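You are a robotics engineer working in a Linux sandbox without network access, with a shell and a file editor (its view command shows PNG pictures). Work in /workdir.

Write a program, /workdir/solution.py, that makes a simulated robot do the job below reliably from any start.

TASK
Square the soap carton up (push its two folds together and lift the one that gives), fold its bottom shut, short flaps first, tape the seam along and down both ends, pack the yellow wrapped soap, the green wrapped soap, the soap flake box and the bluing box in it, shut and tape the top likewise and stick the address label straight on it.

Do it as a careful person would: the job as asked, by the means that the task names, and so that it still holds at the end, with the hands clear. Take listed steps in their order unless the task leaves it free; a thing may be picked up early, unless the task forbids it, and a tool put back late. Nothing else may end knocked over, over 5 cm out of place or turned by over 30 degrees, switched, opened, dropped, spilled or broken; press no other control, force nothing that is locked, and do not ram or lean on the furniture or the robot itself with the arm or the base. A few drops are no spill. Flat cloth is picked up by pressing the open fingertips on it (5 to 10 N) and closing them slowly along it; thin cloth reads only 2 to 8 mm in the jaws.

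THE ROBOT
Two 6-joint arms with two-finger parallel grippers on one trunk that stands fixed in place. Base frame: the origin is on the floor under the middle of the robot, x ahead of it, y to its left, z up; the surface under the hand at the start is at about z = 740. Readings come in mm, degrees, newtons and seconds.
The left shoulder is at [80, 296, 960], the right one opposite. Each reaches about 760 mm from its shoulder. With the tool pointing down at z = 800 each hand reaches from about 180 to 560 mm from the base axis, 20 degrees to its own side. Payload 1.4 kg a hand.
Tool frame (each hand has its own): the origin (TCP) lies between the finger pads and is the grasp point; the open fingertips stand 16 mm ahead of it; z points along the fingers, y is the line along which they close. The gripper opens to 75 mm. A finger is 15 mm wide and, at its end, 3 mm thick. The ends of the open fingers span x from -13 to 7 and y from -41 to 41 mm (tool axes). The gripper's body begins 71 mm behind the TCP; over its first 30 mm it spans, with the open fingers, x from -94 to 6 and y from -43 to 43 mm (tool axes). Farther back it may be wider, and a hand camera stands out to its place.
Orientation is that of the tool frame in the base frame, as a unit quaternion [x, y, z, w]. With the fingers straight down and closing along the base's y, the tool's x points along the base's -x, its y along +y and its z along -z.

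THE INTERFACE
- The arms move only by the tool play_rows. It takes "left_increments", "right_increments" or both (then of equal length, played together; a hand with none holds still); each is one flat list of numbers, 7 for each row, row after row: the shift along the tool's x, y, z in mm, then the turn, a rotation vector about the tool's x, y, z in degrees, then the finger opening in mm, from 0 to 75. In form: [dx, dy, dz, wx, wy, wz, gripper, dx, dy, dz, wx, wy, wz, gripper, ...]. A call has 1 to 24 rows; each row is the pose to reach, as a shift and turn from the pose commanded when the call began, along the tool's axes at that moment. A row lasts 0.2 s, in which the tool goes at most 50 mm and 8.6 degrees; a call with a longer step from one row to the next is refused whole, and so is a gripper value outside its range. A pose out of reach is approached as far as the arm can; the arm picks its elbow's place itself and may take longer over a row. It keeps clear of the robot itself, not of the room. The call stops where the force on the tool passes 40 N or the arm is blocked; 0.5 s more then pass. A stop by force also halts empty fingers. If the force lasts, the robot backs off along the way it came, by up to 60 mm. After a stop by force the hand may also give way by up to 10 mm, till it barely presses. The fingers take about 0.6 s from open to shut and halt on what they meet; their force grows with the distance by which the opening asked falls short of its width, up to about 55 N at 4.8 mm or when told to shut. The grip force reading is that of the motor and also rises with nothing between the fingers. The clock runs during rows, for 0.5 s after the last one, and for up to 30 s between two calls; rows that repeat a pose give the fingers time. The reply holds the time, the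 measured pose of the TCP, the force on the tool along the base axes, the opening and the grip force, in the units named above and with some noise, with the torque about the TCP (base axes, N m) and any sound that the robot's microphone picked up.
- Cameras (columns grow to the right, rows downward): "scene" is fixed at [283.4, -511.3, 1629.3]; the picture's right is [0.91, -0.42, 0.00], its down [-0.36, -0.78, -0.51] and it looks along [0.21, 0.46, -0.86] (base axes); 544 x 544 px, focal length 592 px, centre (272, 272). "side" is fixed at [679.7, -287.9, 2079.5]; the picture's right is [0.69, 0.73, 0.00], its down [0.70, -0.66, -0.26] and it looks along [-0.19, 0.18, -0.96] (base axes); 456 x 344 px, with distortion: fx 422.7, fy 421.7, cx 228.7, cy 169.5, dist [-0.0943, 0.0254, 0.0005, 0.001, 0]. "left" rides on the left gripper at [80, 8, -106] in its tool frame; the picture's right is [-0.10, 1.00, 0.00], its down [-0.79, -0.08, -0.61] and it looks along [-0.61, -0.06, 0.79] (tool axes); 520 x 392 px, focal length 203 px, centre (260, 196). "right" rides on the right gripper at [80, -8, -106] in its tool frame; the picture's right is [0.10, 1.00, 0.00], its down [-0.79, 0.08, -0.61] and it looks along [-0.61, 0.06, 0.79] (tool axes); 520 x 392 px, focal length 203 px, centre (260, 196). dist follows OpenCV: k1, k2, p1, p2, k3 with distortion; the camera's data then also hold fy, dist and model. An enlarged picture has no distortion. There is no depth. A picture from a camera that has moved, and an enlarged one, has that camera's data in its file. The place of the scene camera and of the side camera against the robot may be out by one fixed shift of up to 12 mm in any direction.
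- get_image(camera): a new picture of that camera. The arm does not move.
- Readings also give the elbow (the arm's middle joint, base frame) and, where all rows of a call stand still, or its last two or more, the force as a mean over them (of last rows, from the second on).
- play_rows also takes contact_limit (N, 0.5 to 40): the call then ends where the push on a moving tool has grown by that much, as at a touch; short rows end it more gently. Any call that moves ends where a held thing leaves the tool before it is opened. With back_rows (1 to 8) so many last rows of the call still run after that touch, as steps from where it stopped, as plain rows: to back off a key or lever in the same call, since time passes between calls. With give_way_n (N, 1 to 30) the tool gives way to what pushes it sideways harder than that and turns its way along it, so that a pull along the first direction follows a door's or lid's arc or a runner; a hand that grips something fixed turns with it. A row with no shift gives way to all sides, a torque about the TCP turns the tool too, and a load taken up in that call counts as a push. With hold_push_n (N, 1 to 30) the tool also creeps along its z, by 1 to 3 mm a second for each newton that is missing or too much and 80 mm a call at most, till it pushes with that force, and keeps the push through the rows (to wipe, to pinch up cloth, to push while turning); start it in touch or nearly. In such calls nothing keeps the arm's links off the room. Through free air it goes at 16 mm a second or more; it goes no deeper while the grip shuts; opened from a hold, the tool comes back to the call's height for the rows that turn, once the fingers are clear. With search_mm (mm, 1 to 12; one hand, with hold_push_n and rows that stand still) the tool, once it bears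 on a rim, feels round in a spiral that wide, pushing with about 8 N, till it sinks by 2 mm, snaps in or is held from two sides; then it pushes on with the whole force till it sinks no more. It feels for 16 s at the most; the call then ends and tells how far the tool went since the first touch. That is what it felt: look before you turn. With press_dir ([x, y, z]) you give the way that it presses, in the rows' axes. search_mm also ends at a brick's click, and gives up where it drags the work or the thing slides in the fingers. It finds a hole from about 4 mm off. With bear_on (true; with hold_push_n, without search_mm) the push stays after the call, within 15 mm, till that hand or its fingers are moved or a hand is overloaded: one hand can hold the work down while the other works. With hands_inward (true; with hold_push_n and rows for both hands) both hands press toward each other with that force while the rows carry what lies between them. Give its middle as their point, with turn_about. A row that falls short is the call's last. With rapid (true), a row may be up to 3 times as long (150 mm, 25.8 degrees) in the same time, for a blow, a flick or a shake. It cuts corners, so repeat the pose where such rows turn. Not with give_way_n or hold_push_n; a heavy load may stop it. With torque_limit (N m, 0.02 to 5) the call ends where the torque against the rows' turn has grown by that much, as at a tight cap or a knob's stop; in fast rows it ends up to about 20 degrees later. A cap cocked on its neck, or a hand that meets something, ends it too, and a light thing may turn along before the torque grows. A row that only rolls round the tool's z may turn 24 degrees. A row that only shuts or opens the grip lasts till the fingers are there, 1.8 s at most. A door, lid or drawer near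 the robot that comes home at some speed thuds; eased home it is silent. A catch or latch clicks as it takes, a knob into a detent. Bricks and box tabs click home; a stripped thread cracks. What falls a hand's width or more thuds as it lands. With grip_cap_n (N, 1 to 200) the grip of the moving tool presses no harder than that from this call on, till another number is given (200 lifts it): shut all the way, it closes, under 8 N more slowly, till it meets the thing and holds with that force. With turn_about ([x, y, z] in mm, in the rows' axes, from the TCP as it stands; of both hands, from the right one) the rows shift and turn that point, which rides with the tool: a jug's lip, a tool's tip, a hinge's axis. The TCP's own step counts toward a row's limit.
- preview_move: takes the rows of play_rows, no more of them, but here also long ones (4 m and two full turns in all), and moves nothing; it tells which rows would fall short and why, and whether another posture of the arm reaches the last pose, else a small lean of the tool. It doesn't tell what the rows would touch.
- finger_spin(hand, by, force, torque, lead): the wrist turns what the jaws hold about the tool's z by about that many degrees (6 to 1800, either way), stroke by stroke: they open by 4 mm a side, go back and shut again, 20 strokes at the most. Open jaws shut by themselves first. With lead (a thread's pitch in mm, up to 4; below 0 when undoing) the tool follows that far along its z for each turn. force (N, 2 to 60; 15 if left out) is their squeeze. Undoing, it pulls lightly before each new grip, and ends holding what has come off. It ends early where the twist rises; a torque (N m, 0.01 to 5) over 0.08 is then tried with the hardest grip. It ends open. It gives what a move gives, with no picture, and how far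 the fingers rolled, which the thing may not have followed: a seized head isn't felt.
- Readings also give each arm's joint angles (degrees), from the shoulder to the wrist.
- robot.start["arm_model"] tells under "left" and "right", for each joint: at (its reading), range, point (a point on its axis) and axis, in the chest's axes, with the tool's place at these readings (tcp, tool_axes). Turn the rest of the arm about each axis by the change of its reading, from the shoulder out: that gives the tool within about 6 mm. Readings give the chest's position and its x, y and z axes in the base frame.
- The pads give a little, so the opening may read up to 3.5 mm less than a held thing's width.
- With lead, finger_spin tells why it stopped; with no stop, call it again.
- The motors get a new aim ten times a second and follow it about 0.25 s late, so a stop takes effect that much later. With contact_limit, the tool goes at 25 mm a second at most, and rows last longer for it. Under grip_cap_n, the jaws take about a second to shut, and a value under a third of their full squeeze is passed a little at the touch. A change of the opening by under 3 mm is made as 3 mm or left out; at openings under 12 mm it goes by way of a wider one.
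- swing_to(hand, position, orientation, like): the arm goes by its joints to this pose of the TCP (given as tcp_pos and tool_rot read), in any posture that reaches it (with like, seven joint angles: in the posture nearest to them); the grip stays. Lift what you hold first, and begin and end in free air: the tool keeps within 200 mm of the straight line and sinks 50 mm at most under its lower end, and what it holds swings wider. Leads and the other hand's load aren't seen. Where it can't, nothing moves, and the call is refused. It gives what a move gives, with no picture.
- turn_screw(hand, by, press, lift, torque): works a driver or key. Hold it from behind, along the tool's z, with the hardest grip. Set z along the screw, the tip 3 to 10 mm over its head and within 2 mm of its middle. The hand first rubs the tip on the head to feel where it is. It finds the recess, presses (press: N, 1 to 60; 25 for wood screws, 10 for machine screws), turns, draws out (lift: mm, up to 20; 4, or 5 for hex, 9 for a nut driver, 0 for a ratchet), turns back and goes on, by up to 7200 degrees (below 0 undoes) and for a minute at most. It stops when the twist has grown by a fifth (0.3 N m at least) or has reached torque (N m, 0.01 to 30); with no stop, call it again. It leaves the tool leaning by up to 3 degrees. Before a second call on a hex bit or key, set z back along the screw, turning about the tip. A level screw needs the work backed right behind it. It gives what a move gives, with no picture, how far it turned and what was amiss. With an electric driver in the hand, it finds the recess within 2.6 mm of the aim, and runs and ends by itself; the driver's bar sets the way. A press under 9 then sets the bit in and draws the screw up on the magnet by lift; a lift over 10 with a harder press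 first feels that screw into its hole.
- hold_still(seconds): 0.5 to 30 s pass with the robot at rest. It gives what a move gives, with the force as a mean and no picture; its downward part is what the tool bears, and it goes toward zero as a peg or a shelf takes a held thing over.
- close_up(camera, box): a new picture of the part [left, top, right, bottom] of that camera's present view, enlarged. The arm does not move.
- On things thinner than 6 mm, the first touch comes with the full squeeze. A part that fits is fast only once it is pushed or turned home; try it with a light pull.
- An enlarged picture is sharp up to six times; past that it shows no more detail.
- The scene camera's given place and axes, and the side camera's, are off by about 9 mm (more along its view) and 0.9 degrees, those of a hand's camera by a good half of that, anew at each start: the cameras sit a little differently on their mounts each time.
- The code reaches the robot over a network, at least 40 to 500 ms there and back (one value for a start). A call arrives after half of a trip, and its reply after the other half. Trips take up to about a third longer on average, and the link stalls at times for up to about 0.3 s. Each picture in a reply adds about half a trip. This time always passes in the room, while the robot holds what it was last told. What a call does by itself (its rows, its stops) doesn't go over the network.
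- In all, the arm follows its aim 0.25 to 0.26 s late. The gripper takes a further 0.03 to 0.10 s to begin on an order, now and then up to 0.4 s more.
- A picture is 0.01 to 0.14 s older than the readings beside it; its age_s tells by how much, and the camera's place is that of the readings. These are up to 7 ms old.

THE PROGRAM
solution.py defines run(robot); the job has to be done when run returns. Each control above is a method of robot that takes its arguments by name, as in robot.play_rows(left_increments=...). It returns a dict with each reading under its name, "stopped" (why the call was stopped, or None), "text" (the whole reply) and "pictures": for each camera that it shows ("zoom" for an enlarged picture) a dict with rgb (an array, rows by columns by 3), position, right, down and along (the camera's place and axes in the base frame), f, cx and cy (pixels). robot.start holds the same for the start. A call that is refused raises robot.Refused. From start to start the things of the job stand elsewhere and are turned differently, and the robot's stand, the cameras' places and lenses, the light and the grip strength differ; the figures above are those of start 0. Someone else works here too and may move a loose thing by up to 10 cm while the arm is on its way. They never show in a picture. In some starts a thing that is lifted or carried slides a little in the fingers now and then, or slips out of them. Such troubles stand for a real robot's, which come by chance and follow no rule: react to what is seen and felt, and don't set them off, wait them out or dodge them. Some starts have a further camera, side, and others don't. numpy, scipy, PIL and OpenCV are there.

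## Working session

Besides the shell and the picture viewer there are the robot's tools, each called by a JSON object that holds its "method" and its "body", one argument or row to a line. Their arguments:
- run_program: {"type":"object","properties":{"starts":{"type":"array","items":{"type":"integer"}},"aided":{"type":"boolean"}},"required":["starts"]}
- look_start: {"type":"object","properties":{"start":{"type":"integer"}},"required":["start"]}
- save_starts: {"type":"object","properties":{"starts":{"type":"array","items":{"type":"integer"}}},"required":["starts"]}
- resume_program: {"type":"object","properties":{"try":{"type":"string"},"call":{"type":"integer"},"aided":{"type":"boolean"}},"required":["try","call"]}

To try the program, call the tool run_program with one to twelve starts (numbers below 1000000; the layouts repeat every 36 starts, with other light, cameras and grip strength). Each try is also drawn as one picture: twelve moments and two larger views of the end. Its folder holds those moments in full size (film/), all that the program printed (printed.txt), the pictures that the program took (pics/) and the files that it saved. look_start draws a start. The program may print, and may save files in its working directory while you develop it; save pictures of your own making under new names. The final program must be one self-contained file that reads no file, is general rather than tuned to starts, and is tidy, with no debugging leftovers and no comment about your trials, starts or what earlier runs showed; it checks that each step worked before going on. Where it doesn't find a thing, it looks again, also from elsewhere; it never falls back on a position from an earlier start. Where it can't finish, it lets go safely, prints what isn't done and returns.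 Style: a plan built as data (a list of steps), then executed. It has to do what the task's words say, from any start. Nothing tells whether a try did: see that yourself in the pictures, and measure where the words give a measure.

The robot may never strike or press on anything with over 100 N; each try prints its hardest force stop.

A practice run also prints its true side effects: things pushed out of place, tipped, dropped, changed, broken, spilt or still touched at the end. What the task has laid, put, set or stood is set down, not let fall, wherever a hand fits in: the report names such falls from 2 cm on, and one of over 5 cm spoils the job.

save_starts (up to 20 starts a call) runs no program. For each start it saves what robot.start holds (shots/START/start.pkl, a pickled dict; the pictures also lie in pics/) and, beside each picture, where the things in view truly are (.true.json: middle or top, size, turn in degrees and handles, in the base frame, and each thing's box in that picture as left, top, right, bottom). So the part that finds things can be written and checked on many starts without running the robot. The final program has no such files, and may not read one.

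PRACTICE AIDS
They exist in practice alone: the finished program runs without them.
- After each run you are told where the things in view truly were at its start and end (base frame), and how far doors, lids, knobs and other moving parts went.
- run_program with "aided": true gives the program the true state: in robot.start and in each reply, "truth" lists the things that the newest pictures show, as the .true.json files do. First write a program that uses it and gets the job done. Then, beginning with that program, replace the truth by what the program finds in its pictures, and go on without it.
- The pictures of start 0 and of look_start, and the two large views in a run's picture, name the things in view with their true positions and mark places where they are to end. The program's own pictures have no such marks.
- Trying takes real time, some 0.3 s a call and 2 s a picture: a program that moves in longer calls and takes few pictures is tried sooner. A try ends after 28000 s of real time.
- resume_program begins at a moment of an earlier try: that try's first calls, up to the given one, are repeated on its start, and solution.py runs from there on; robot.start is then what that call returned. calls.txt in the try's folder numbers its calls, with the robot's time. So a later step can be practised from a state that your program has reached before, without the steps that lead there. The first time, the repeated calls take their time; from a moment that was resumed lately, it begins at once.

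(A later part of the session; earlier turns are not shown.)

```bash
cd /workdir && cat src/i_things.py src/j_job.py
```

```text
# ---------------------------------------------------------------- the things of the job

GOODS = {"yellow wrapped soap": ("yellow", vec(95, 44, 38)), "green wrapped soap": ("green", vec(95, 44, 38)),
         "soap flake box": ("pink", vec(100, 52, 38)), "bluing box": ("blue", vec(70, 46, 32))}
LABEL, LABEL_LEVEL, FEEDER = vec(114, 76, 0), TABLE + 75, Block(Pose((25.5, 0, -37.5)), (118, 120, 75))
GUN_LEVEL = TABLE + 29


def good_model(colour, size):
    model, (x, y, z) = Model([Block(Pose(), size)], 9), size / 2
    model.add_spots(colour, 1.5, (5 - x, x - 5), (-0.6 * y, 0, 0.6 * y), [z])
    model.add_spots(colour, 1.5, (-x, x), (-0.5 * y, 0.5 * y), (-0.3 * z, 0.4 * z))
    model.add_spots(colour, 1.5, (5 - x, x - 5), (-y, y), (-0.3 * z, 0.4 * z))
    model.add_spots(colour, -1.5, (-x - 8, x + 8), (-0.6 * y, 0.6 * y), [-z])
    model.add_spots(colour, -1.5, (5 - x, x - 5), (-y - 8, y + 8), [-z])
    model.add_spots(colour, -1.0, [0], (-0.6 * y, 0, 0.6 * y), [z])
    return model


def label_model():
    """Its x runs from the end that juts out toward the feeder."""
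    sheet = Block(Pose((0, 0, 0.2)), LABEL)
    model = Model([Block(Pose((30, 0, -37.5)), (106, 117, 75)), sheet], 12)
    model.add_spots("white", 1.0, np.linspace(-50, 50, 8), (-33, 33), [0.2])
    model.add_spots("dark", 1.0, np.linspace(-15, 75, 7), (-49, 49), [0.2])
    model.add_spots("dark", 1.0, [71], np.linspace(-35, 35, 5), [0.2])
    return model


def gun_model():
    """Its origin is the middle of the roll."""
    handle = Block(Pose(vec(-232, HANDLE_Y, 2.5) - ROLL), (129, 20, 27))
    model = Model([handle] + [Block(Pose(R=rz(a)), (92, 53, 48)) for a in (0, 60, 120)], 10, [handle])
    for centre, radius in ((25 * UP, 54), (25 * UP, 37.5), (25 * UP - ROLL, ROLLER)):
        model.add_circle(centre, radius)
    model.add_spots("red", 1.5, np.linspace(-183, -70, 9), [HANDLE_Y - ROLL[1]], [16])
    model.add_spots("red", 1.0, np.linspace(-183, -70, 5), HANDLE_Y - ROLL[1] + vec(-10, 10), [2])
    model.add_spots("red", 1.0, (-20, 0, 20), (-20, 0, 20), [26])
    model.add_spots("dark", 1.5, -ROLL[0] + vec(-4, 4), -ROLL[1] + vec(-4, 4), [25])
    for a in range(0, 360, 30):
        model.add_spots("orange", 1.0, [46 * cos(a)], [46 * sin(a)], [25])
    return model


def wall_frames(wall):
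    """For each wall, its middle with x pointing out of it; wall is the angle between near and left wall."""
    across, normal = vec(85 * sin(wall) + BOARD / 2, -85 * cos(wall), 0), vec(cos(wall), sin(wall), 0)
    side = vec(0, 120, 0) + BOARD / 2 * normal
    return {"far": Pose(across), "near": Pose(-across, rz(180)),
            "left": Pose(side, rz(wall)), "right": Pose(-side, rz(wall + 180))}


def flap_block(wall, flap, angle, end=1):
    hinge, width = (LONG_HINGE, 233) if FLAPS[flap][0] else (SHORT_HINGE, 163)
    frame = wall_frames(wall)[flap] @ Pose((0, 0, end * hinge), ry(-end * angle))
    return Block(frame @ Pose((0, 0, end * FLAP / 2)), (BOARD, width, FLAP))


OPEN, SHUT = dict.fromkeys(FLAPS, 0.0), dict.fromkeys(FLAPS, 90.0)


class Carton:
    """The carton's frame, the angle between its walls and the angles of its upper and lower flaps."""

    def __init__(self, pose, wall=90.0, upper=OPEN, lower=OPEN):
        self.pose, self.wall, self.upper, self.lower = pose, wall, dict(upper), dict(lower)

    def panels(self):
        walls = [Block(frame, (BOARD, 240, 2 * LONG_HINGE) if FLAPS[f][0] else (BOARD, 170, 2 * SHORT_HINGE))
                 for f, frame in wall_frames(self.wall).items()]
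        return walls + [flap_block(self.wall, f, angles[f], end)
                        for end, angles in ((1, self.upper), (-1, self.lower)) for f in FLAPS]

    def blocks(self):
        return [panel.moved(self.pose) for panel in self.panels()]

    def model(self):
        return Model(self.panels(), 24)

    def flap_model(self, flap, angle):
        """The carton with one upper flap set to an angle, and only that flap outlined."""
        panels = Carton(self.pose, self.wall, {**self.upper, flap: angle}, self.lower).panels()
        return Model(panels, 12, [flap_block(self.wall, flap, angle)])

    def front(self):
        """While it lies on its front wall: the middle of that wall on the table, x toward the top flaps."""
        return self.pose @ lying(Pose(), self.wall).inv()


def lying(front, wall):
    """The carton's frame as it lies on its front wall, whose middle is given on the table."""
    return front @ Pose((0, -85 * cos(wall), BOARD + 85 * sin(wall)), ry(-90))


def standing(x, y, yaw, upright):
    """The carton's frame as it stands on its shut bottom, or else upside down on its open top flaps."""
    return Pose((x, y, TABLE + LONG_HINGE + (BOARD / 2 if upright else FLAP)), rz(yaw))


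class Table:
    """The table top: its near and left edges, and what stands along its back, from views of it."""

    def __init__(self, views):
        grid = level_grid(np.arange(120, 900, 5.0), np.arange(-760, 620, 5.0), TABLE)
        xs, ys = grid[:, 0, 0], grid[0, :, 1]
        wood = mosaic(views, "wood", grid)
        across = np.median(wood[:, (ys > -560) & (ys < 200)], axis=1)
        self.near = xs[np.cumsum(across - 0.4)[xs < 450].argmin()] + 2.5
        along = np.percentile(wood[(xs > self.near + 10) & (xs < self.near + 330)], 70, axis=0)
        self.left = ys[np.cumsum(along - 0.4).argmax()] + 2.5

    def holds(self, points, margin=0.0):
        x, y = points[..., 0], points[..., 1]
        return (x > self.near + margin) & (x < self.near + 600) & (y < self.left - margin) & (y > self.left - 1200)

    def grid(self, z, start=-10, step=5.0):
        return level_grid(self.near + np.arange(start, 580, step), self.left + np.arange(-1200, 0, step), z)

    def clutter(self, views, known):
        """Tall blocks for whatever stands at the back of the table and is none of the known blocks."""
        grid = self.grid(TABLE, 400, 8.0)
        taken = mosaic(views, "wood", grid, [Block(b.pose, b.size + 20) for b in known], True) > 0.6
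        spots = grid[cv2.erode(taken.astype(np.uint8), np.ones((3, 3))) > 0]
        spots = spots[clearances(np.column_stack([spots, 0 * spots[:, 0]]), known) > 35]
        blocks = []
        for y in np.arange(self.left - 40, self.left - 1200, -80):
            front = np.min(spots[np.abs(spots[:, 1] - y) < 50, 0] - 8, initial=self.near + 560)
            blocks.append(Block(Pose((front + 150, y, TABLE + 170)), (300, 80, 340)))
        return blocks


def peaks(image, grid, size, count):
    """The places of the highest peaks of a mosaic, smoothed over about this size."""
    cells = size / np.linalg.norm(grid[0, 1] - grid[0, 0])
    image, found = cv2.GaussianBlur(image, (0, 0), cells / 3), []
    for _ in range(count):
        column, row = cv2.minMaxLoc(image)[3]
        if not found or image[row, column] > 0.3 * found[0][0]:
            found.append((image[row, column], grid[row, column]))
        cv2.circle(image, (column, row), int(1.2 * cells), 0, -1)
    return [place for _, place in found]


def best_fit(views, model, guesses, size, reach, swing, screens=()):
    """The best pose near any of the guesses, and how well it matches."""
    fits = []
    for guess in guesses:
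        sight = Sight(views, guess.p, size / 2 + reach + 15, screens)
        pose = sight.fit(model, guess, reach, swing)
        fits.append((pose, sight.match(model, pose)))
    return max(fits, key=lambda fit: fit[1])


def find_good(views, table, name):
    """The block of one of the goods, lying flat or else on its side, and how well it matches."""
    colour, (length, width, height) = GOODS[name]
    grid, fits = table.grid(TABLE + height), []
    places = peaks(mosaic(views, colour, grid), grid, 90, 2)
    for size in (vec(length, width, height), vec(length, height, width)):
        guesses = [Pose((*p[:2], TABLE + size[2] / 2)) for p in places]
        pose, match = best_fit(views, good_model(colour, size), guesses, 110, 40, 90)
        fits.append((Block(pose, size), match))
        if match > 0.6:
            break
    return max(fits, key=lambda fit: fit[1])


def find_label(views, table):
    grid = table.grid(LABEL_LEVEL)
    likely = mosaic(views, "white", grid) * cv2.GaussianBlur(mosaic(views, "dark", grid), (0, 0), 8)
    return best_fit(views, label_model(), [Pose(p) for p in peaks(likely, grid, 90, 2)], 200, 40, 60)


def find_gun(views, table):
    grid = table.grid(GUN_LEVEL + 25)
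    likely = mosaic(views, "red", grid) * cv2.GaussianBlur(mosaic(views, "orange", grid), (0, 0), 7)
    pose, match = best_fit(views, gun_model(), [Pose(p - 25 * UP) for p in peaks(likely, grid, 70, 2)], 380, 40, 90)
    return pose @ Pose(-ROLL), match


def find_flat(views, table):
    middle = lying(Pose((table.near + 210, table.left - 540, TABLE)), 2)
    return best_fit(views, Carton(middle, 2).model(), [middle], 500, 150, 36)

# ---------------------------------------------------------------- what is known, and looking again

SURVEY = {"left": [(12, 5, 104, 66, 90, 10), (12, 8, 100, 62, 112, -55), (40, -2, 108, 62, 116, -80),
                   (20, 22, 80, 48, 80, -75), (8, 8, 116, 42, 56, 40), (20, 18, 86, 76, 72, 85)],
          "right": [(6, 5, 104, 66, 90, 5), (-12, 8, 100, 62, 112, -62), (14, -2, 108, 62, 118, -100),
                    (20, 22, 80, 48, 80, -75), (8, 8, 116, 42, 56, 40), (20, 18, 86, 76, 72, 85)]}
GUN_BLOCKS = [span(Pose(), (-297, -160), (18, 42), (-29, 18)), span(Pose(), (-165, -52), (-5, 112), (-29, 29)),
              span(Pose(), (-60, 12), (-12, 35), (-29, 27))]
THING_MATCH, CARTON_MATCH = 0.4, 0.16


class Job:
    """The robot, and all that is known of the table and the things on it."""

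    def __init__(self, robot):
        self.rig = Rig(robot)
        self.table = self.carton = self.gun = self.gun_home = self.feeder = None
        self.goods, self.packed, self.clutter = {}, {}, []
        self.square_at = self.route = self.work = self.zone = self.keeping = None
        self.holding, self.pressing = {}, False

    def things(self):
        """Blocks for each of the loose things on the table."""
        things = {name: [block] for name, block in self.goods.items()}
        if self.gun:
            things["gun"] = [block.moved(self.gun) for block in GUN_BLOCKS]
        if self.feeder:
            things["feeder"] = [FEEDER.moved(self.feeder), Block(self.feeder, LABEL)]
        if self.carton:
            things["carton"] = self.carton.blocks()
        carried = [name for name, _ in self.holding.values()]
        return {name: blocks for name, blocks in things.items() if name not in carried}

    def take_up(self, hand, name, grasp, balls):
        self.holding[hand], self.rig.held[hand] = (name, grasp), placed(grasp.inv(), balls)

    def let_be(self, hand, place):
        name, self.rig.held[hand] = self.holding.pop(hand)[0], NOTHING
        if name in GOODS:
            self.goods[name] = place
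        if name == "gun":
            self.gun = place

    def obstacles(self, *without):
        return self.clutter + [b for name, blocks in self.things().items() if name not in without for b in blocks]

    def travel(self, goals, grips=None, **options):
        travel(self.rig, goals, self.obstacles(), grips, **options)


def look_round(job, postures=range(6)):
    """Views of the whole table from several postures of both arms."""
    views = []
    for k in postures:
        job.travel({h: forward(h, SURVEY[h][k]) for h in HANDS}, dict.fromkeys(HANDS, 75), rest=2)
        views += [job.rig.look(camera) for camera in (CAMERAS if k == 1 else HANDS)]
    return views


def sure(found, least, what):
    pose, match = found
    if match < least:
        raise Trouble(f"the {what} is not to be seen")
    return pose


def survey(job):
    """Calibrates arms and cameras by views of the table, and finds all things in them."""
    rig = job.rig
    views = look_round(job)
    calibration = calibrate(views, rig.nominal_mounts)
    log('calibrated', calibration['good'], calibration['miss'])  # DEV
    if min(calibration["good"][h] for h in HANDS) < 150:
        raise Trouble("the cameras show too little of the table")
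    rig.adopt(calibration)
    middle = level_grid(np.arange(330, 640, 10.0), np.arange(-450, 250, 10.0), TABLE)
    for camera in CAMERAS:
        tints = [chroma(v.sample(v.rgb, middle))[v.sees(middle)] for v in views if v.camera == camera]
        rig.casts[camera] = np.median(np.vstack(tints), axis=0) - WOOD
    for view in views:
        view.cast = rig.casts[view.camera]
    table = job.table = Table(views)
    job.goods = {name: sure(find_good(views, table, name), THING_MATCH, name) for name in GOODS}
    job.feeder = sure(find_label(views, table), THING_MATCH, "label")
    job.gun = job.gun_home = sure(find_gun(views, table), THING_MATCH - 0.1, "tape gun")
    job.carton = Carton(sure(find_flat(views, table), CARTON_MATCH, "carton"), 2.0)
    job.clutter = table.clutter(views, [b for blocks in job.things().values() for b in blocks])
    dev_survey(job, views)  # DEV


def stand_back(job, hands=HANDS):
    """Takes hands to where they look down on the carton from either side."""
    target, goals = job.carton.pose.p, {}
    for hand in hands:
        def pose(x):
            fingers = unit(target + vec(0, 0, 30) - x[:3])
            return Pose(x[:3], tool_axes(fingers, (-1, 0, -1)) @ rz(x[3]))

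        usual = (335, target[1] + 215, 1010, 0) if hand == "left" else (315, target[1] - 190, 1020, 0)
        x = tune(lambda x: [Stance({hand: pose(x)}, openings={hand: 75})], usual, (25, 25, 20, 20), job.obstacles())[0]
        goals[hand] = pose(x)
    job.travel(goals, rest=2)


def see_carton(job, *flaps, reach=16, swing=5):
    """Measures where the carton is and how the named upper flaps stand; gives how far it was off (mm)."""
    carton, before = job.carton, job.carton.pose
    for attempt in range(2):
        views = job.rig.look_at(before.p, 420 + 2 * reach + 150 * attempt)
        for far, turned in ((reach, swing), (112, 36)):
            sight = Sight(views, before.p, 230 + far, job.obstacles("carton")[len(job.clutter):])
            pose = sight.fit(carton.model(), before, far, turned)
            seen = Carton(pose, carton.wall, carton.upper, carton.lower)
            for flap in flaps:
                seen.upper[flap] = flap_angle(sight, seen, flap)
            if flaps:
                seen.pose = sight.fit(seen.model(), pose, 6, 1)
            match = sight.match(seen.model(), seen.pose)
            dev_carton(job, views, seen, match, flaps)  # DEV
            if match > CARTON_MATCH:
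                job.carton = seen
                return np.dot(before.gap(seen.pose), (1, 2.5))
        if job.keeping or job.holding or job.pressing:
            break
        stand_back(job)
    raise Trouble("the carton is not to be seen as it should stand")


def flap_angle(sight, carton, flap):
    def score(angle, blur):
        return sight.scores(carton.flap_model(flap, angle), carton.pose, np.zeros((1, 3)), blur)[0]

    rough = max(np.arange(-15, 106, 3.0), key=lambda a: score(a, 2.1))
    return max(rough + np.arange(-2, 3.0), key=lambda a: score(a, 1.2))


def approach(job, plan, grips, *flaps):
    """Takes hands to the start that plan() gives with its moves, again if the carton has moved meanwhile."""
    for _ in range(3):
        start, moves = plan()
        job.travel(start, grips, rest=1)
        if see_carton(job, *flaps) < 7:
            return moves
    raise Trouble("the carton does not stay in place")


def see_close(job, model, guess, size, hand):
    """The pose of a thing that is about at guess, from a close look; None if it is not there."""
    views = job.rig.look_at(guess.p, size + 120, ("scene", hand))
    pose, match = best_fit(views, model, [guess], size, 16, 16, job.carton.blocks())
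    dev_thing(job, views, model, guess, pose, match)  # DEV
    return pose if match > THING_MATCH else None


def search(job, find, what):
    """Looks for a thing all over the table: from where the hands are, then from elsewhere."""
    found, match = find([job.rig.look(camera) for camera in CAMERAS], job.table)
    log('   searched', what, match)  # DEV
    if match > THING_MATCH + 0.1:
        return found
    return sure(find(look_round(job, (1, 3, 5)), job.table), THING_MATCH - 0.1, what)
```

```bash
cd /workdir && cat src/k_goods.py src/l_square.py
```

```text
# ---------------------------------------------------------------- moving and packing the goods

EASY, FEASIBLE = 6.0, 13.0
SLOTS = dict(zip(GOODS, (32, -32, 32, -32)))


def good_grasp(size, along, pitch=0.0, roll=0.0):
    return Pose((along, 0, 23 - size[2] / 2), ry(pitch) @ rx(180 + roll))


def grasp_stances(hand, good, grasp, wide=22):
    """At one of the goods and just clear of it."""
    core, pose = Block(good.pose, good.size - (0, 20, 0)), good.pose @ grasp
    return [Stance({hand: p}, [core], {hand: round(good.size[1] + wide)}) for p in (pose, pose.backed(80))]


def slot_of(job, name):
    """Where it is to lie in the carton: two side by side and two on these, clear of the left flap's swing."""
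    size, box = (job.goods.get(name) or job.packed[name]).size, job.carton.pose
    place = vec(SLOTS[name], -22, size[2] / 2 - LONG_HINGE + 1.5 * BOARD)
    for below in [good for other, good in job.packed.items() if other != name and SLOTS[other] == SLOTS[name]]:
        place[2] += below.size[2]
    return Block(box @ Pose(place, rz(90)), size)


def slot_stances(job, name, grasp):
    slot, box = slot_of(job, name), job.carton.pose
    walls, pose = carton_blocks(box, job.carton.upper, solid=False), slot.pose @ grasp
    return [Stance({"right": pose.shifted(share * over_flaps(slot) * UP)}, walls, {"right": round(slot.size[1] + 8)})
            for share in (0, 0.3, 1)]


def over_flaps(good):
    """How far above its place it clears the open flaps."""
    return TABLE + 2 * LONG_HINGE + FLAP + 20 - (good.pose.p[2] - good.size[2] / 2)


def pick_plan(job, name, hand, to_pack):
    """The strain, the good's block turned the handier way round, and the grasp on it."""
    plans = []
    for good in (Block(job.goods[name].pose @ Pose(R=rz(a)), job.goods[name].size) for a in (0, 180)):
        def stances(x):
            grasp = good_grasp(good.size, *x)
            for stance in grasp_stances(hand, good, grasp):
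                stance.others = job.carton.blocks()
                yield stance
            if to_pack:
                yield from slot_stances(job, name, grasp)

        x, left = tune(stances, (8 + 5 * to_pack, 0, 0), (6, 14, 4), job.obstacles(name, "carton"))
        plans.append((left + np.abs(x[1:]) @ (0.03, 0.15), good, good_grasp(good.size, *x)))
    return min(plans, key=lambda plan: plan[0])


def pick(job, name, hand, to_pack=False):
    rig, colour = job.rig, GOODS[name][0]
    for _ in range(4):
        strained, good, grasp = pick_plan(job, name, hand, to_pack)
        if strained > FEASIBLE + 5:
            raise Trouble(f"no way to take hold of the {name}")
        job.travel({hand: (good.pose @ grasp).backed(80)}, {hand: round(good.size[1] + 22)}, rest=2)
        pose = see_close(job, good_model(colour, good.size), good.pose, 110, hand)
        job.goods[name] = Block(pose, good.size) if pose else search(job, functools.partial(find_good, name=name), name)
        if pose and np.dot(pose.gap(good.pose), (1, 1)) < 18:
            break
    else:
        raise Trouble(f"the {name} does not stay in place")
    close_in(rig, hand, pose @ grasp, 40)
    rig.set_grip(hand, 0, rest=6, grip_cap_n=25)
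    if not -6 < rig.opening(hand) - good.size[1] < 4:
        raise Trouble(f"the fingers missed the {name}")
    grasp = Pose(pose.inv()(rig.pose(hand).p) * (1, 0, 1), grasp.R)
    length, width, height = good.size
    balls = np.array([(x, 0, 0, max(width, height) / 2 + 2) for x in np.linspace(-1, 1, 4) * (length / 2 - 16)])
    job.take_up(hand, name, grasp, balls)
    rig.go(hand, rig.aim[hand].shifted(28 * UP), step=15)


def close_in(rig, hand, pose, distance):
    """Brings the fingers exactly to a pose, along their own direction from this far back."""
    rig.go(hand, pose.backed(distance), step=25, rest=1)
    rig.settle(hand, pose.backed(distance))
    lag = rig.aim[hand].p - rig.pose(hand).p
    rig.go(hand, pose.shifted(lag * (1, 1, 0)), step=14, rest=1)
    rig.settle(hand, pose, tries=2)


def put(job, hand, place, height, wide):
    """Sets down what the hand holds, from this high above its place, and withdraws the same way."""
    rig, (name, grasp) = job.rig, job.holding[hand]
    pose, near = place.pose @ grasp, min(height, 48)
    job.travel({hand: pose.shifted(height * UP)}, step=36, rest=1)
    rig.go(hand, pose.shifted(near * UP), step=25, rest=1)
    rig.settle(hand, pose.shifted(near * UP), tries=2)
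    lag = rig.aim[hand].p - rig.pose(hand).p
    rig.go(hand, pose.shifted(lag * (1, 1, 0) - 2 * UP), step=12, rest=2)
    if rig.pose(hand).p[2] > pose.p[2] + 18:
        rig.go(hand, pose.shifted(height * UP), step=25)
        raise Trouble(f"something is in the way of the {name}")
    rig.set_grip(hand, round(place.size[1] + wide), rest=3, grip_cap_n=200, may_stop=True)
    job.let_be(hand, place)
    rig.go(hand, rig.aim[hand].shifted(50 * UP), step=15)
    rig.go(hand, pose.shifted(max(height, 75) * UP), step=30, rest=1)


def hand_over_spot(job):
    return vec(max(job.table.near + 68, 300), job.work.p[1] + 222, TABLE)


def free_spot(job, name, grasp, for_right):
    """The free place on the table nearest to the hand-over spot where the left hand can set the good down:
    one from which the right hand can pack it, or else one outside the working zone."""
    size, obstacles = job.goods[name].size, job.obstacles(name)
    grid = job.table.grid(TABLE + size[2] / 2, 30, 15.0).reshape(-1, 3)
    grid = grid[np.argsort(np.linalg.norm(grid - hand_over_spot(job), axis=1))[:1500]]
    blocks = obstacles + ([] if for_right else [Block(b.pose, b.size - 26) for b in job.zone])
    grid = grid[clearances(np.column_stack([grid, np.full(len(grid), size[1] / 2)]), blocks) > 28]
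    best = FEASIBLE, None
    for place in grid[:(60 if for_right else 400)]:
        for yaw in range(0, 360, 20):
            good = Block(Pose(place, rz(yaw)), size)
            if job.rig.room("left", good.pose @ grasp) < 3:
                continue
            if clearances(good.dots(), blocks).min() < 28 or not job.table.holds(good.corners(), 12).all():
                continue
            strained = worst(grasp_stances("left", good, grasp), obstacles)
            if for_right:
                turned = [Block(good.pose @ Pose(R=rz(a)), size) for a in (0, 180)]
                strained = max(strained, min(worst(grasp_stances("right", g, good_grasp(size, 13)), obstacles) for g in turned))
            best = min(best, (strained, good), key=lambda option: option[0])
        if best[0] < 3:
            break
    if not best[1]:
        raise Trouble(f"no free place for the {name}")
    return best[1]


def shift_good(job, name, for_right):
    pick(job, name, "left")
    put(job, "left", free_spot(job, name, job.holding["left"][1], for_right), 28, 22)


def pack(job, name):
    """The right hand lays it in the carton; the left hand first brings it within that hand's reach."""
    if pick_plan(job, name, "right", True)[0] > EASY:
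        shift_good(job, name, True)
        stand_back(job, ["left"])
    see_carton(job)
    pick(job, name, "right", True)
    slot = slot_of(job, name)
    put(job, "right", slot, over_flaps(slot), 9)
    job.packed[name] = job.goods.pop(name)
    seen = see_close(job, good_model(GOODS[name][0], slot.size), slot.pose, 110, "right")
    if not seen:
        raise Trouble(f"the {name} is not to be seen in the carton")
    stand_back(job, ["right"])

# ---------------------------------------------------------------- making room and squaring the carton

PAD, PAD_NORMAL = vec(0, 7.7, 3), vec(0, cos(20), sin(20))
RAMP, SLIDE = -32, 40


def at_fold(hand, front, across, height, lean, force=(0, 0), spin=0.0):
    """A closed hand with its fingertip (left) or the finger's outside (right) in the carton's middle plane."""
    point, axes = (TIP if hand == "left" else PAD), front.R @ rx(lean) @ DOWN @ turn(spin * PAD_NORMAL)
    pose = Pose(front((0, across, height)) - axes @ point, axes)
    return pushing(hand, pose, front.R @ vec(0, *force), point) if any(force) else pose


def at_corner(front, wall, spin, push=0.0, draw=0.0):
    """The right hand under the fold that rises, pushing along the right wall and drawing it round."""
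    foot = -114 - np.interp(wall, (55, 90), (0, SLIDE))
    force = push * vec(cos(wall), -sin(wall)) + draw * vec(sin(wall), cos(wall))
    return at_fold("right", front, foot - 170 * cos(wall) - 3 * sin(wall), 7.5 + 170 * sin(wall),
                   np.interp(wall, (35, 65, 90, 135), (0, -25, -28, -36)), force, np.interp(wall, (20, 70), (0, spin)))


def corner_spin(rig, front):
    """The spin of the right hand that leaves its joints most room on the fold's way, and that room."""
    rooms = {spin: min(rig.room("right", at_corner(front, wall, spin)) for wall in (35, 70, 90, 110, 137))
             for spin in range(-60, 61, 10)}
    spin = max(rooms, key=lambda s: min(rooms[s], 15) - abs(s) / 20)
    return spin, rooms[spin]


def flat_block(front):
    return span(front, (-137, 137), (-292, 122), (0, 15))


def squaring_zone(front):
    """The space that carton and hands sweep in squaring and the quarter turn."""
    return [span(front, (-137, 165), (-292, 125), (0, 180)), span(front, (-137, 137), (100, 205), (55, 180)),
            span(front, (-12, 45), (120, 215), (0, 100)), span(front, (-20, 100), (130, 235), (28, 100)),
            span(front, (-12, 40), (-318, -290), (0, 100))]


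def working_zone(work):
    return [span(work, (-150, 130), (-135, 135), (0, 250))]


def drag_routes(start, goal):
    back = Pose((goal.p[0], *start.p[1:]), start.R)
    return [[start, goal], [start, back, goal], [start, Pose(back.p, goal.R), goal], [start, Pose(goal.p, start.R), goal]]


def drag_zone(route):
    return [flat_block(a.towards(b, share)) for a, b in zip(route, route[1:]) for share in (0.25, 0.5, 0.75, 1)]


def choose_places(job):
    """Where to square the carton, how to draw it there and where to work on it: in easy reach,
    clear of the feeder and the gun, and with few goods in the way."""
    rig, things, start = job.rig, job.things(), job.carton.front()
    fixed = np.vstack([block.dots() for block in things["feeder"] + things["gun"]])
    goods = [good.dots() for good in job.goods.values()]
    room_now = np.minimum(clearances(fixed, [flat_block(start)]) - 1, 15)

    def crowding(zone, wanted):
        return np.max(wanted - clearances(fixed, zone), initial=0) + 1.5 * sum(clearances(g, zone).min() < 12 for g in goods)

    def work_cost(work):
        off_table = max(0, job.table.near + 135 - work.p[0])
        return crowding(working_zone(work), 22) + math.dist(work.p[:2], (420, -175)) / 8 + off_table / 3

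    job.work = min((Pose((x, y, TABLE), rz(35)) for x in range(385, 441, 11) for y in range(-215, -140, 10)), key=work_cost)
    options = []
    for x, y, yaw in itertools.product(range(370, 441, 14), range(-230, -60, 16), (0, 4, 8)):
        front = Pose((x, y, TABLE), rz(yaw))
        cost = crowding(squaring_zone(front), 15) + max(0, job.table.near + 90 - x) + math.dist((x, y), (400, -150)) / 40
        options.append((cost, front))
    best = np.inf, None, None
    for cost, front in sorted(options, key=lambda option: option[0]):
        if cost > best[0]:
            break
        pressed = {"left": at_fold("left", front, 122, 0, RAMP, (-20, -12)), "right": at_fold("right", front, -286, 36, 0, (22, 0))}
        rooms = [rig.room(h, pose) for h, pose in pressed.items()] + [corner_spin(rig, front)[1]]
        cost += max(0, 10 - min(rooms)) * 1.5
        for route in drag_routes(start, front):
            best = min(best, (cost + crowding(drag_zone(route), room_now) + len(route) / 3, front, route), key=lambda b: b[0])
    cost, job.square_at, job.route = best
    spot = Pose(hand_over_spot(job))
    job.zone = (drag_zone(job.route) + squaring_zone(job.square_at) + working_zone(job.work)
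                + [span(spot, (-50, 50), (-40, 40), (0, 50))])
    log('places', job.square_at.p, heading(job.square_at.R[:, 0]), 'route', len(job.route), 'work', job.work.p, 'cost %.1f %.1f' % (cost, work_cost(job.work)))  # DEV


def make_room(job):
    """Sets aside the goods that lie where the carton and the hands will need room."""
    choose_places(job)
    for _ in range(len(GOODS) + 1):
        in_way = [name for name, good in job.goods.items() if clearances(good.dots(), job.zone[:-1]).min() < 10]
        if not in_way:
            return
        shift_good(job, min(in_way, key=lambda name: pick_plan(job, name, "left", False)[0]), False)
    raise Trouble("goods still lie in the way")


def drag_plan(job, route):
    """For each hand, its pose on the flat carton as a function of the carton's place and of a gap."""
    presses = {}
    for hand, middle in (("left", 25), ("right", -175)):
        def press(x, front, gap=0.0, middle=middle):
            point = front((105 * np.tanh(x[0] / 105), middle + 80 * np.tanh(x[1] / 80), 11))
            return touching(leaning(front, *x[2:]), point, UP, gap)

        def stances(x):
            return [Stance({hand: press(x, front, gap)}, [span(front, (-137, 137), (-292, 122), (0, 10))])
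                    for front in route for gap in (0, 35)]

        x, left = tune(stances, (-10, 0, 0, -8 * SIDE[hand], 0), (40, 35, 12, 12, 30), job.obstacles("carton"))
        log('  drag', hand, x, round(left, 1))  # DEV
        presses[hand] = functools.partial(press, x)
    return presses


def draw_near(job):
    """Slides the flat carton to where it is to be squared, under a fingertip of each hand."""
    rig = job.rig
    for attempt in range(3):
        if job.carton.wall > 10 or np.dot(job.carton.front().gap(job.square_at), (1, 4)) < 14 + 8 * attempt:
            return

        def plan():
            route = [job.carton.front()] + job.route[1:][-1 if attempt else 0:]
            presses = drag_plan(job, route)
            return {h: presses[h](route[0], 35) for h in HANDS}, (route, presses)

        route, presses = approach(job, plan, dict.fromkeys(HANDS, 0))

        def pressing(front, toward):
            drags = {h: presses[h](toward)(TIP) - presses[h](front)(TIP) for h in HANDS}
            return {h: pushing(h, presses[h](front), 3 * d / (np.linalg.norm(d) + 0.5) - 7 * UP) for h, d in drags.items()}

        rig.both([{h: presses[h](route[0]) for h in HANDS}, pressing(route[0], route[0])], step=12, rest=1)
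        rig.both([pressing(a.towards(b, k), a.towards(b, k + 0.1)) for a, b in zip(route, route[1:])
                  for k in np.linspace(0, 1, 5)], step=12, spin=3, rest=2)
        st(rig, 'dragged')  # DEV
        rig.both([pressing(route[-1], route[-1]), {h: presses[h](route[-1], 60) for h in HANDS}], step=15, rest=1)
        job.carton.pose = lying(route[-1], job.carton.wall)
        see_carton(job, reach=48, swing=12)
    raise Trouble("the flat carton does not come along")


def see_walls(job, front):
    """Measures the carton as it lies about there on its front wall, with the angle between its walls."""
    stand_back(job)
    sight = Sight(job.rig.look_at(lying(front, 80).p, 520), lying(front, 80).p, 340, job.obstacles("carton")[len(job.clutter):])

    def match(front, wall):
        return sight.match(Carton(front, wall).model(), lying(front, wall), 2.1)

    def fitted(front, wall, reach, swing):
        return Carton(sight.fit(Carton(front, wall).model(), lying(front, wall), reach, swing), wall).front()

    options = []
    for wall in (88, 76, 100, 2, 25, 45, 60):
        place = fitted(front, wall, 48, 10)
        wall = max(np.clip(wall + np.arange(-12, 13.0), 2, 135), key=lambda w: match(place, w))
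        place = fitted(place, wall, 8, 2)
        options.append((match(place, wall), place, wall))
        if options[-1][0] > CARTON_MATCH + 0.08:
            break
    _, place, wall = max(options, key=lambda option: option[0])
    log('  walls', [(round(o[0], 2), o[2]) for o in options])  # DEV
    job.carton = Carton(lying(place, wall), wall)


def square_up(job):
    """Pushes the two folds together and lifts the right one, then leans the walls over so that they stay square."""
    rig = job.rig
    if job.carton.wall > 10:
        see_walls(job, job.carton.front())

    def plan():
        front, wall = job.carton.front(), job.carton.wall
        right = at_fold("right", front, -308, 50, 0) if wall < 10 else at_corner(front, wall, 0).shifted(front.R @ (0, -25, 25))
        return {"left": at_fold("left", front, 160 + max(0, wall - 60), 50, RAMP), "right": right}, None

    approach(job, plan, dict.fromkeys(HANDS, 0))
    front, start = job.carton.front(), job.carton.wall
    spin = corner_spin(rig, front)[0]
    left, right = (functools.partial(at_fold, hand, front) for hand in HANDS)
    if start < 10:
        rig.both([{"left": left(135, 8, RAMP), "right": right(-308, 20, 0)}], step=20)
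        rig.follow({"left": [left(128, 2, RAMP), left(122, 0, RAMP, (-6, -8)), left(122, 0, RAMP, (-7, -12))],
                    "right": [right(-297, 13, 0, (0, -2)), right(-290, 13, 0, (4, -1)), right(-290, 13, 0, (7, 0)),
                              right(-288, 36, 0, (8, 2))]}, step=8)
        rig.both([{"left": left(122, 0, RAMP, (-20, -12)), "right": right(-286, 36, 0, (22, 0))}], step=10, spin=3, rest=1)
    rising = []
    for wall in np.arange(min(max(15, start), 90), 91, 5):
        push, lifted = np.interp(wall, (10, 25, 45, 90), (20, 13, 6, 3)), np.interp(wall, (45, 55), (0, 1))
        foot = 124 - np.interp(wall, (55, 90), (0, SLIDE)) + 5 * lifted
        rising.append({"left": left(foot, 11 * lifted, RAMP, (-push * cos(wall) - 1.5, np.interp(wall, (40, 50), (-6, 0)))),
                       "right": at_corner(front, wall, spin, push, 1.3)})
    rig.both(rising + [{"left": rising[-1]["left"], "right": at_corner(front, 90, spin, 6, 1.3)}], step=14, spin=4)
    st(rig, 'square')  # DEV
    job.carton = Carton(lying(front @ Pose((0, -SLIDE, 0)), 90))
    rig.go("left", left(140 - SLIDE, 15, RAMP), left(190 - SLIDE, 105, RAMP))
    job.travel({"left": left(290, 190, -10)})
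    rig.go("right", *[at_corner(front, wall, spin, 5, 1.3) for wall in np.linspace(95, 137, 8)], step=14)
    rig.wait(8)
    rig.go("right", *[at_corner(front, wall, spin, 3) for wall in np.linspace(137, 88, 8)],
           at_corner(front, 88, spin).shifted(front.R @ (0, -25, 30)), step=20)
    see_walls(job, job.carton.front())
    see_carton(job)
    if abs(job.carton.wall - 90) > 9:
        raise Trouble("the carton has not come square")
```

```bash
cd /workdir && cat src/m_turn.py src/n_flaps.py src/y_run.py
```

```text
# ---------------------------------------------------------------- turning the carton between two fingertips

def pinch_pose(axis, hand, x, gap=0.0):
    """Closed fingertips on a short wall, where the y of axis meets it."""
    slant, swing, roll = x
    normal, along = -SIDE[hand] * axis.R[:, 1], axis.R @ vec(sin(swing), 0, -cos(swing))
    axes = tool_axes(along * sin(slant) - normal * cos(slant), np.cross(axis.R[:, 1], along)) @ rz(-SIDE[hand] * roll)
    return touching(axes, axis.p + normal * (HALF_LENGTH + BOARD / 2), normal, gap)


def carry(job, stages_of, squeeze):
    """Pinches the carton and takes the pinch through stages (lists of axes), pausing after each for it to swing."""
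    rig = job.rig

    def plan():
        stages, leans = stages_of(job.carton.pose), {}
        axes = [axis for stage in stages for axis in stage]
        keys = [(axes[0], 25), (axes[-1], 25), (axes[0], 0)] + [(stage[-1], 0) for stage in stages]
        for hand in HANDS:
            def stances(x):
                return [Stance({hand: pinch_pose(axis, hand, x, gap)}, [Block(axis, (330, 247, 330))]) for axis, gap in keys]

            leans[hand], left = tune(stances, (52, 40, -18), (8, 25, 4), job.obstacles("carton"))
            log('  pinch', hand, leans[hand], round(left, 1))  # DEV
        return {h: pinch_pose(axes[0], h, leans[h], 25) for h in HANDS}, leans

    leans = approach(job, plan, dict.fromkeys(HANDS, 0))
    stages = stages_of(job.carton.pose)

    def pinch(axis, gap=0.0, force=0.0, lift=0.0):
        return {h: pushing(h, pinch_pose(axis, h, leans[h], gap), force * SIDE[h] * axis.R[:, 1] + lift * UP) for h in HANDS}

    rig.both([pinch(stages[0][0], 2), pinch(stages[0][0], 0, squeeze)], step=8, rest=1)
    for stage in stages:
        rig.both([pinch(axis, 0, squeeze, 0.6) for axis in stage], step=9, spin=3, rest=3)
        dev_note(job, 'carry')  # DEV
    rig.both([pinch(stages[-1][-1], 25)], step=12, rest=1)
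    rig.both([{h: pose.backed(60) for h, pose in pinch(stages[-1][-1], 25).items()}], step=30)


def level_frame(box):
    """The frame on the table under the carton's middle, with its y along the carton's."""
    return Pose((*box.p[:2], TABLE), rz(heading(box.R[:, 1]) - 90))


def ahead(frame, *places):
    return [frame @ Pose((x, 0, z)) for x, z in places]


def work_pose(job, upright):
    return standing(*job.work.p[:2], heading(job.work.R[:, 0]), upright)


def turn_bottom_up(job):
    """Lifted near its bottom end, the lying carton swings to hang upside down, and is set down so."""
    def stages(box):
        swing = ahead(level_frame(box), (-36, box.p[2] - TABLE - 12), (-24, 135), (4, 180), (34, 208))
        over, down = ahead(job.work, (-12, 213), (-12, 171))
        return [swing, [swing[-1].towards(over, k) for k in np.linspace(0, 1, 6)], [down]]

    if job.carton.pose.R[2, 2] < 0.5:
        carry(job, stages, 4)
        job.carton = Carton(work_pose(job, False), job.carton.wall)
    bring_to_work(job, False)


def turn_upright(job):
    """Lifted low and off its middle, the carton swings most of the way over, and is laid on its bottom."""
    def stages(box):
        start = ahead(level_frame(box), (-19, box.p[2] - TABLE - 35), (-19, box.p[2] - TABLE - 15))
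        return [start + ahead(job.work, (-5, 145), (0, 164)), ahead(job.work, (-55, 160)),
                ahead(job.work, (-50, 137), (-15, 132), (12, 114), (32, 87), (19, 87))]

    if job.carton.lower == OPEN:
        carry(job, stages, 8)
        job.carton = Carton(work_pose(job, True), lower=SHUT)
    bring_to_work(job, True)


def bring_to_work(job, upright):
    """Checks how the carton stands, and lifts it to the work place if it is off."""
    def stages(box):
        height = box.p[2] - TABLE + 28
        start, goal = level_frame(box) @ Pose((0, 0, height)), job.work @ Pose((0, 0, height))
        return [[start] + [start.towards(goal, k).shifted(12 * UP) for k in np.linspace(0, 1, 5)] + [goal]]

    for attempt in range(3):
        stand_back(job)
        see_carton(job, reach=48, swing=14)
        far, turned = level_frame(job.carton.pose).gap(job.work)
        if far < 26 + 8 * attempt and turned < 4.5 + attempt:
            return
        carry(job, stages, 6)
        job.carton.pose = work_pose(job, upright)
    raise Trouble("the carton does not come to stand in its place")

# ---------------------------------------------------------------- folding the flaps

def creasing_plan(job, hand):
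    """An open hand's pose, by flap angle, as one finger folds its short flap in and the other stays outside."""
    box, side = job.carton.pose, -SIDE[hand]

    def pose(x, angle, gap=0.0):
        toward, left, spin = blend(x[:9], angle, (0, 70, 131))
        radius = np.interp(angle, (0, 90), (66, 58))
        return on_flap(box, hand, angle, radius, x[9], leaning(box, toward, side * left, spin), gap, 75, -side)

    def stances(x):
        return [Stance({hand: pose(x, angle, gap)}, carton_blocks(box, {"far": 0, "near": 0, hand: angle}, solid=False), {hand: 75})
                for angle, gap in ((0, 20), (0, 0), (35, 0), (70, 0), (100, 0), (131, 0))]

    x, left = tune(stances, (0, 25, 0, 0, 15, 0, 0, 0, 0, -35), (15, 15, 20, 12, 12, 12, 8, 3, 3, 10), job.obstacles("carton"))
    log('  crease', hand, x, round(left, 1))  # DEV
    return functools.partial(pose, x)


def keeping_plan(job):
    """The closed right hand's pose, by flap angle, as it folds its short flap and keeps it down near the hinge."""
    box = job.carton.pose

    def pose(x, angle, gap=0.0):
        return on_flap(box, "right", angle, 34, -14, leaning(box, *x), gap)

    def stances(x):
        return [Stance({"right": pose(x, angle, gap)}, carton_blocks(box, {"far": far, "near": near, "right": angle}))
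                for angle, gap, far, near in ((0, 20, 0, 0), (0, 0, 0, 0), (92, 0, 45, 35), (92, 0, 72, 0))]

    x, left = tune(stances, (0, -32, -90), (6, 4, 10), job.obstacles("carton"))
    log('  keep', x, round(left, 1))  # DEV
    return functools.partial(pose, x)


def fold_short_flaps(job):
    """Each flap is pinched against its wall, so that it stays down; over the goods, the right one is held down instead."""
    rig, creasing = job.rig, ["left"] if job.packed else list(HANDS)

    def plan():
        poses = {h: creasing_plan(job, h) if h in creasing else keeping_plan(job) for h in HANDS}
        return {h: poses[h](0, 20) for h in HANDS}, poses

    poses = approach(job, plan, {h: 75 * (h in creasing) for h in HANDS})
    box = job.carton.pose

    def push(hand, angle):
        if hand in creasing:
            return pushing(hand, poses[hand](angle), flap_push(box, hand, angle, 60), vec(0, SIDE[hand] * 39, 14))
        return pushing(hand, poses[hand](min(angle, 92)), flap_push(box, hand, min(angle, 92), 34) * np.interp(angle, (80, 110), (1, 1.3)))

    rig.follow({h: [push(h, angle) for angle in np.linspace(0, 131, 14)] for h in HANDS}, step=20, rest=1)
    dev_note(job, '131')  # DEV
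    rig.follow({h: [poses[h](131)] for h in creasing}, dict.fromkeys(creasing, 0), rest=6, may_stop=True)
    rig.wait(3)
    dev_note(job, 'pinched')  # DEV
    rig.follow({h: [poses[h](131)] for h in creasing}, dict.fromkeys(creasing, 75), rest=2, may_stop=True)
    rig.follow({h: [poses[h](angle) for angle in (115, 100, 85, 70)] + [poses[h](70).backed(70)] for h in creasing}, step=25)
    job.carton.upper.update(left=88.0, right=88.0)
    job.keeping = None if len(creasing) == 2 else poses["right"]
    stand_back(job, creasing)
    see_carton(job, *HANDS)
    if min(job.carton.upper[h] for h in HANDS) < 80:
        raise Trouble("a short flap has sprung back")


def flap_grip(box, flap, angle, x):
    """The left hand on the left end of a long flap."""
    tilt, radius, along = x
    frame, side = flap_frame(box, flap, angle), box.R[:, 1]
    return Pose(frame((0, 0, radius)) + along * side, tool_axes(-side * cos(tilt) - frame.R[:, 2] * sin(tilt), -frame.R[:, 2]))


def fold_long_flap(job, flap):
    """The left hand rolls it most of the way down and lets it spring back to about half."""
    rig = job.rig

    def plan():
        box, start = job.carton.pose, job.carton.upper[flap]
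        others = carton_blocks(box, {f: angle for f, angle in job.carton.upper.items() if f != flap})

        def stances(x):
            return [Stance({"left": flap_grip(box, flap, angle, x).backed(back)}, others, {"left": opening})
                    for angle, back, opening in ((start, 50, 30), (start, 0, 30), (35, 0, 4), (72, 0, 4), (45, 60, 25))]

        x, left = tune(stances, (20, 62, 96), (15, 3, 2), job.obstacles("carton"))
        log('  grip', flap, x, round(left, 1))  # DEV
        return {"left": flap_grip(box, flap, start, x).backed(50)}, x

    x = approach(job, plan, {"left": 32}, flap)
    box, start = job.carton.pose, job.carton.upper[flap]
    rig.go("left", flap_grip(box, flap, start, x), step=15, rest=1)
    rig.settle("left", flap_grip(box, flap, start, x), tries=1)
    rig.set_grip("left", 0)
    if not 1 < rig.opening("left") < 6:
        raise Trouble(f"the fingers missed the {flap} flap")

    def wound(angle, twist=3.0):
        pose = pushing("left", flap_grip(box, flap, angle, x), -3.5 * UP)
        return Pose(pose.p, turn(-twist * flap_frame(box, flap, 0).R[:, 1]) @ pose.R)

    rig.go("left", wound(start, 0), *[wound(angle) for angle in np.linspace(start + 7, max(start + 7, 35), 5)], step=15, rest=1)
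    dev_note(job, '35')  # DEV
    if job.keeping and flap == "near":
        rig.go("right", job.keeping(90), job.keeping(90).backed(110), step=20)
        job.keeping = None
    rig.go("left", *[wound(angle) for angle in np.linspace(42, 72, 5)], step=15, rest=2)
    rig.wait(3)
    dev_note(job, '72')  # DEV
    rig.go("left", flap_grip(box, flap, 60, x), flap_grip(box, flap, 45, x), step=15, spin=8)
    rig.set_grip("left", 25, rest=2, may_stop=True)
    rig.go("left", flap_grip(box, flap, 45, x).backed(75), step=20)
    job.carton.upper[flap] = 42.0
    see_carton(job, flap)
    if job.carton.upper[flap] < 30:
        raise Trouble(f"the {flap} flap has sprung back")


def straddle(box, x, height):
    """The open left hand across the seam, a fingertip over each long flap."""
    axes = leaning(box, 0, x[1], -90)
    return Pose(box((0, x[0], LONG_HINGE + BOARD / 2 + height)) - axes @ vec(-5, 0, 15), axes)


def press_flaps_shut(job):
    """Presses both long flaps flat with the left hand and keeps them so; gives that hand's pose."""
    rig = job.rig

    def plan():
        box = job.carton.pose

        def stances(x):
            return [Stance({"left": straddle(box, x, 85)}, openings={"left": 75}),
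                    Stance({"left": straddle(box, x, 0)}, carton_blocks(box, SHUT), {"left": 55})]

        x = tune(stances, (80, 38), (5, 10), job.obstacles("carton"))[0]
        return {"left": straddle(box, x, 90)}, x

    x = approach(job, plan, {"left": 75})
    box = job.carton.pose
    rig.go("left", straddle(box, x, 55), pushing("left", straddle(box, x, 30), -4 * UP), step=15, rest=1)
    rig.go("left", pushing("left", straddle(box, x, 0), -12 * UP), grip=55, step=10, rest=3)
    st(rig, 'pressed')  # DEV
    if box.inv()(rig.pose("left")((-5, 0, 15)))[2] > LONG_HINGE + 14:
        raise Trouble("the long flaps do not go down")
    job.carton.upper, job.pressing = dict(SHUT), True
    see_carton(job)
    return straddle(box, x, 0)

# ---------------------------------------------------------------- the plan

def closing(end):
    return [(f"fold the {end}'s short flaps", fold_short_flaps),
            (f"fold the {end}'s far long flap", fold_long_flap, "far"),
            (f"fold the {end}'s near long flap", fold_long_flap, "near"),
            (f"tape the {end}", tape)]


PLAN = [("find the things", survey),
        ("make room", make_room),
        ("draw the flat carton near", draw_near),
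        ("square the carton up", square_up),
        ("turn it bottom up", turn_bottom_up),
        *closing("bottom"),
        ("turn it upright", turn_upright),
        *[(f"pack the {name}", pack, name) for name in GOODS],
        *closing("top"),
        ("put the tape gun back", return_gun),
        ("stick the label on", stick_label),
        ("check the label", check_label)]
```

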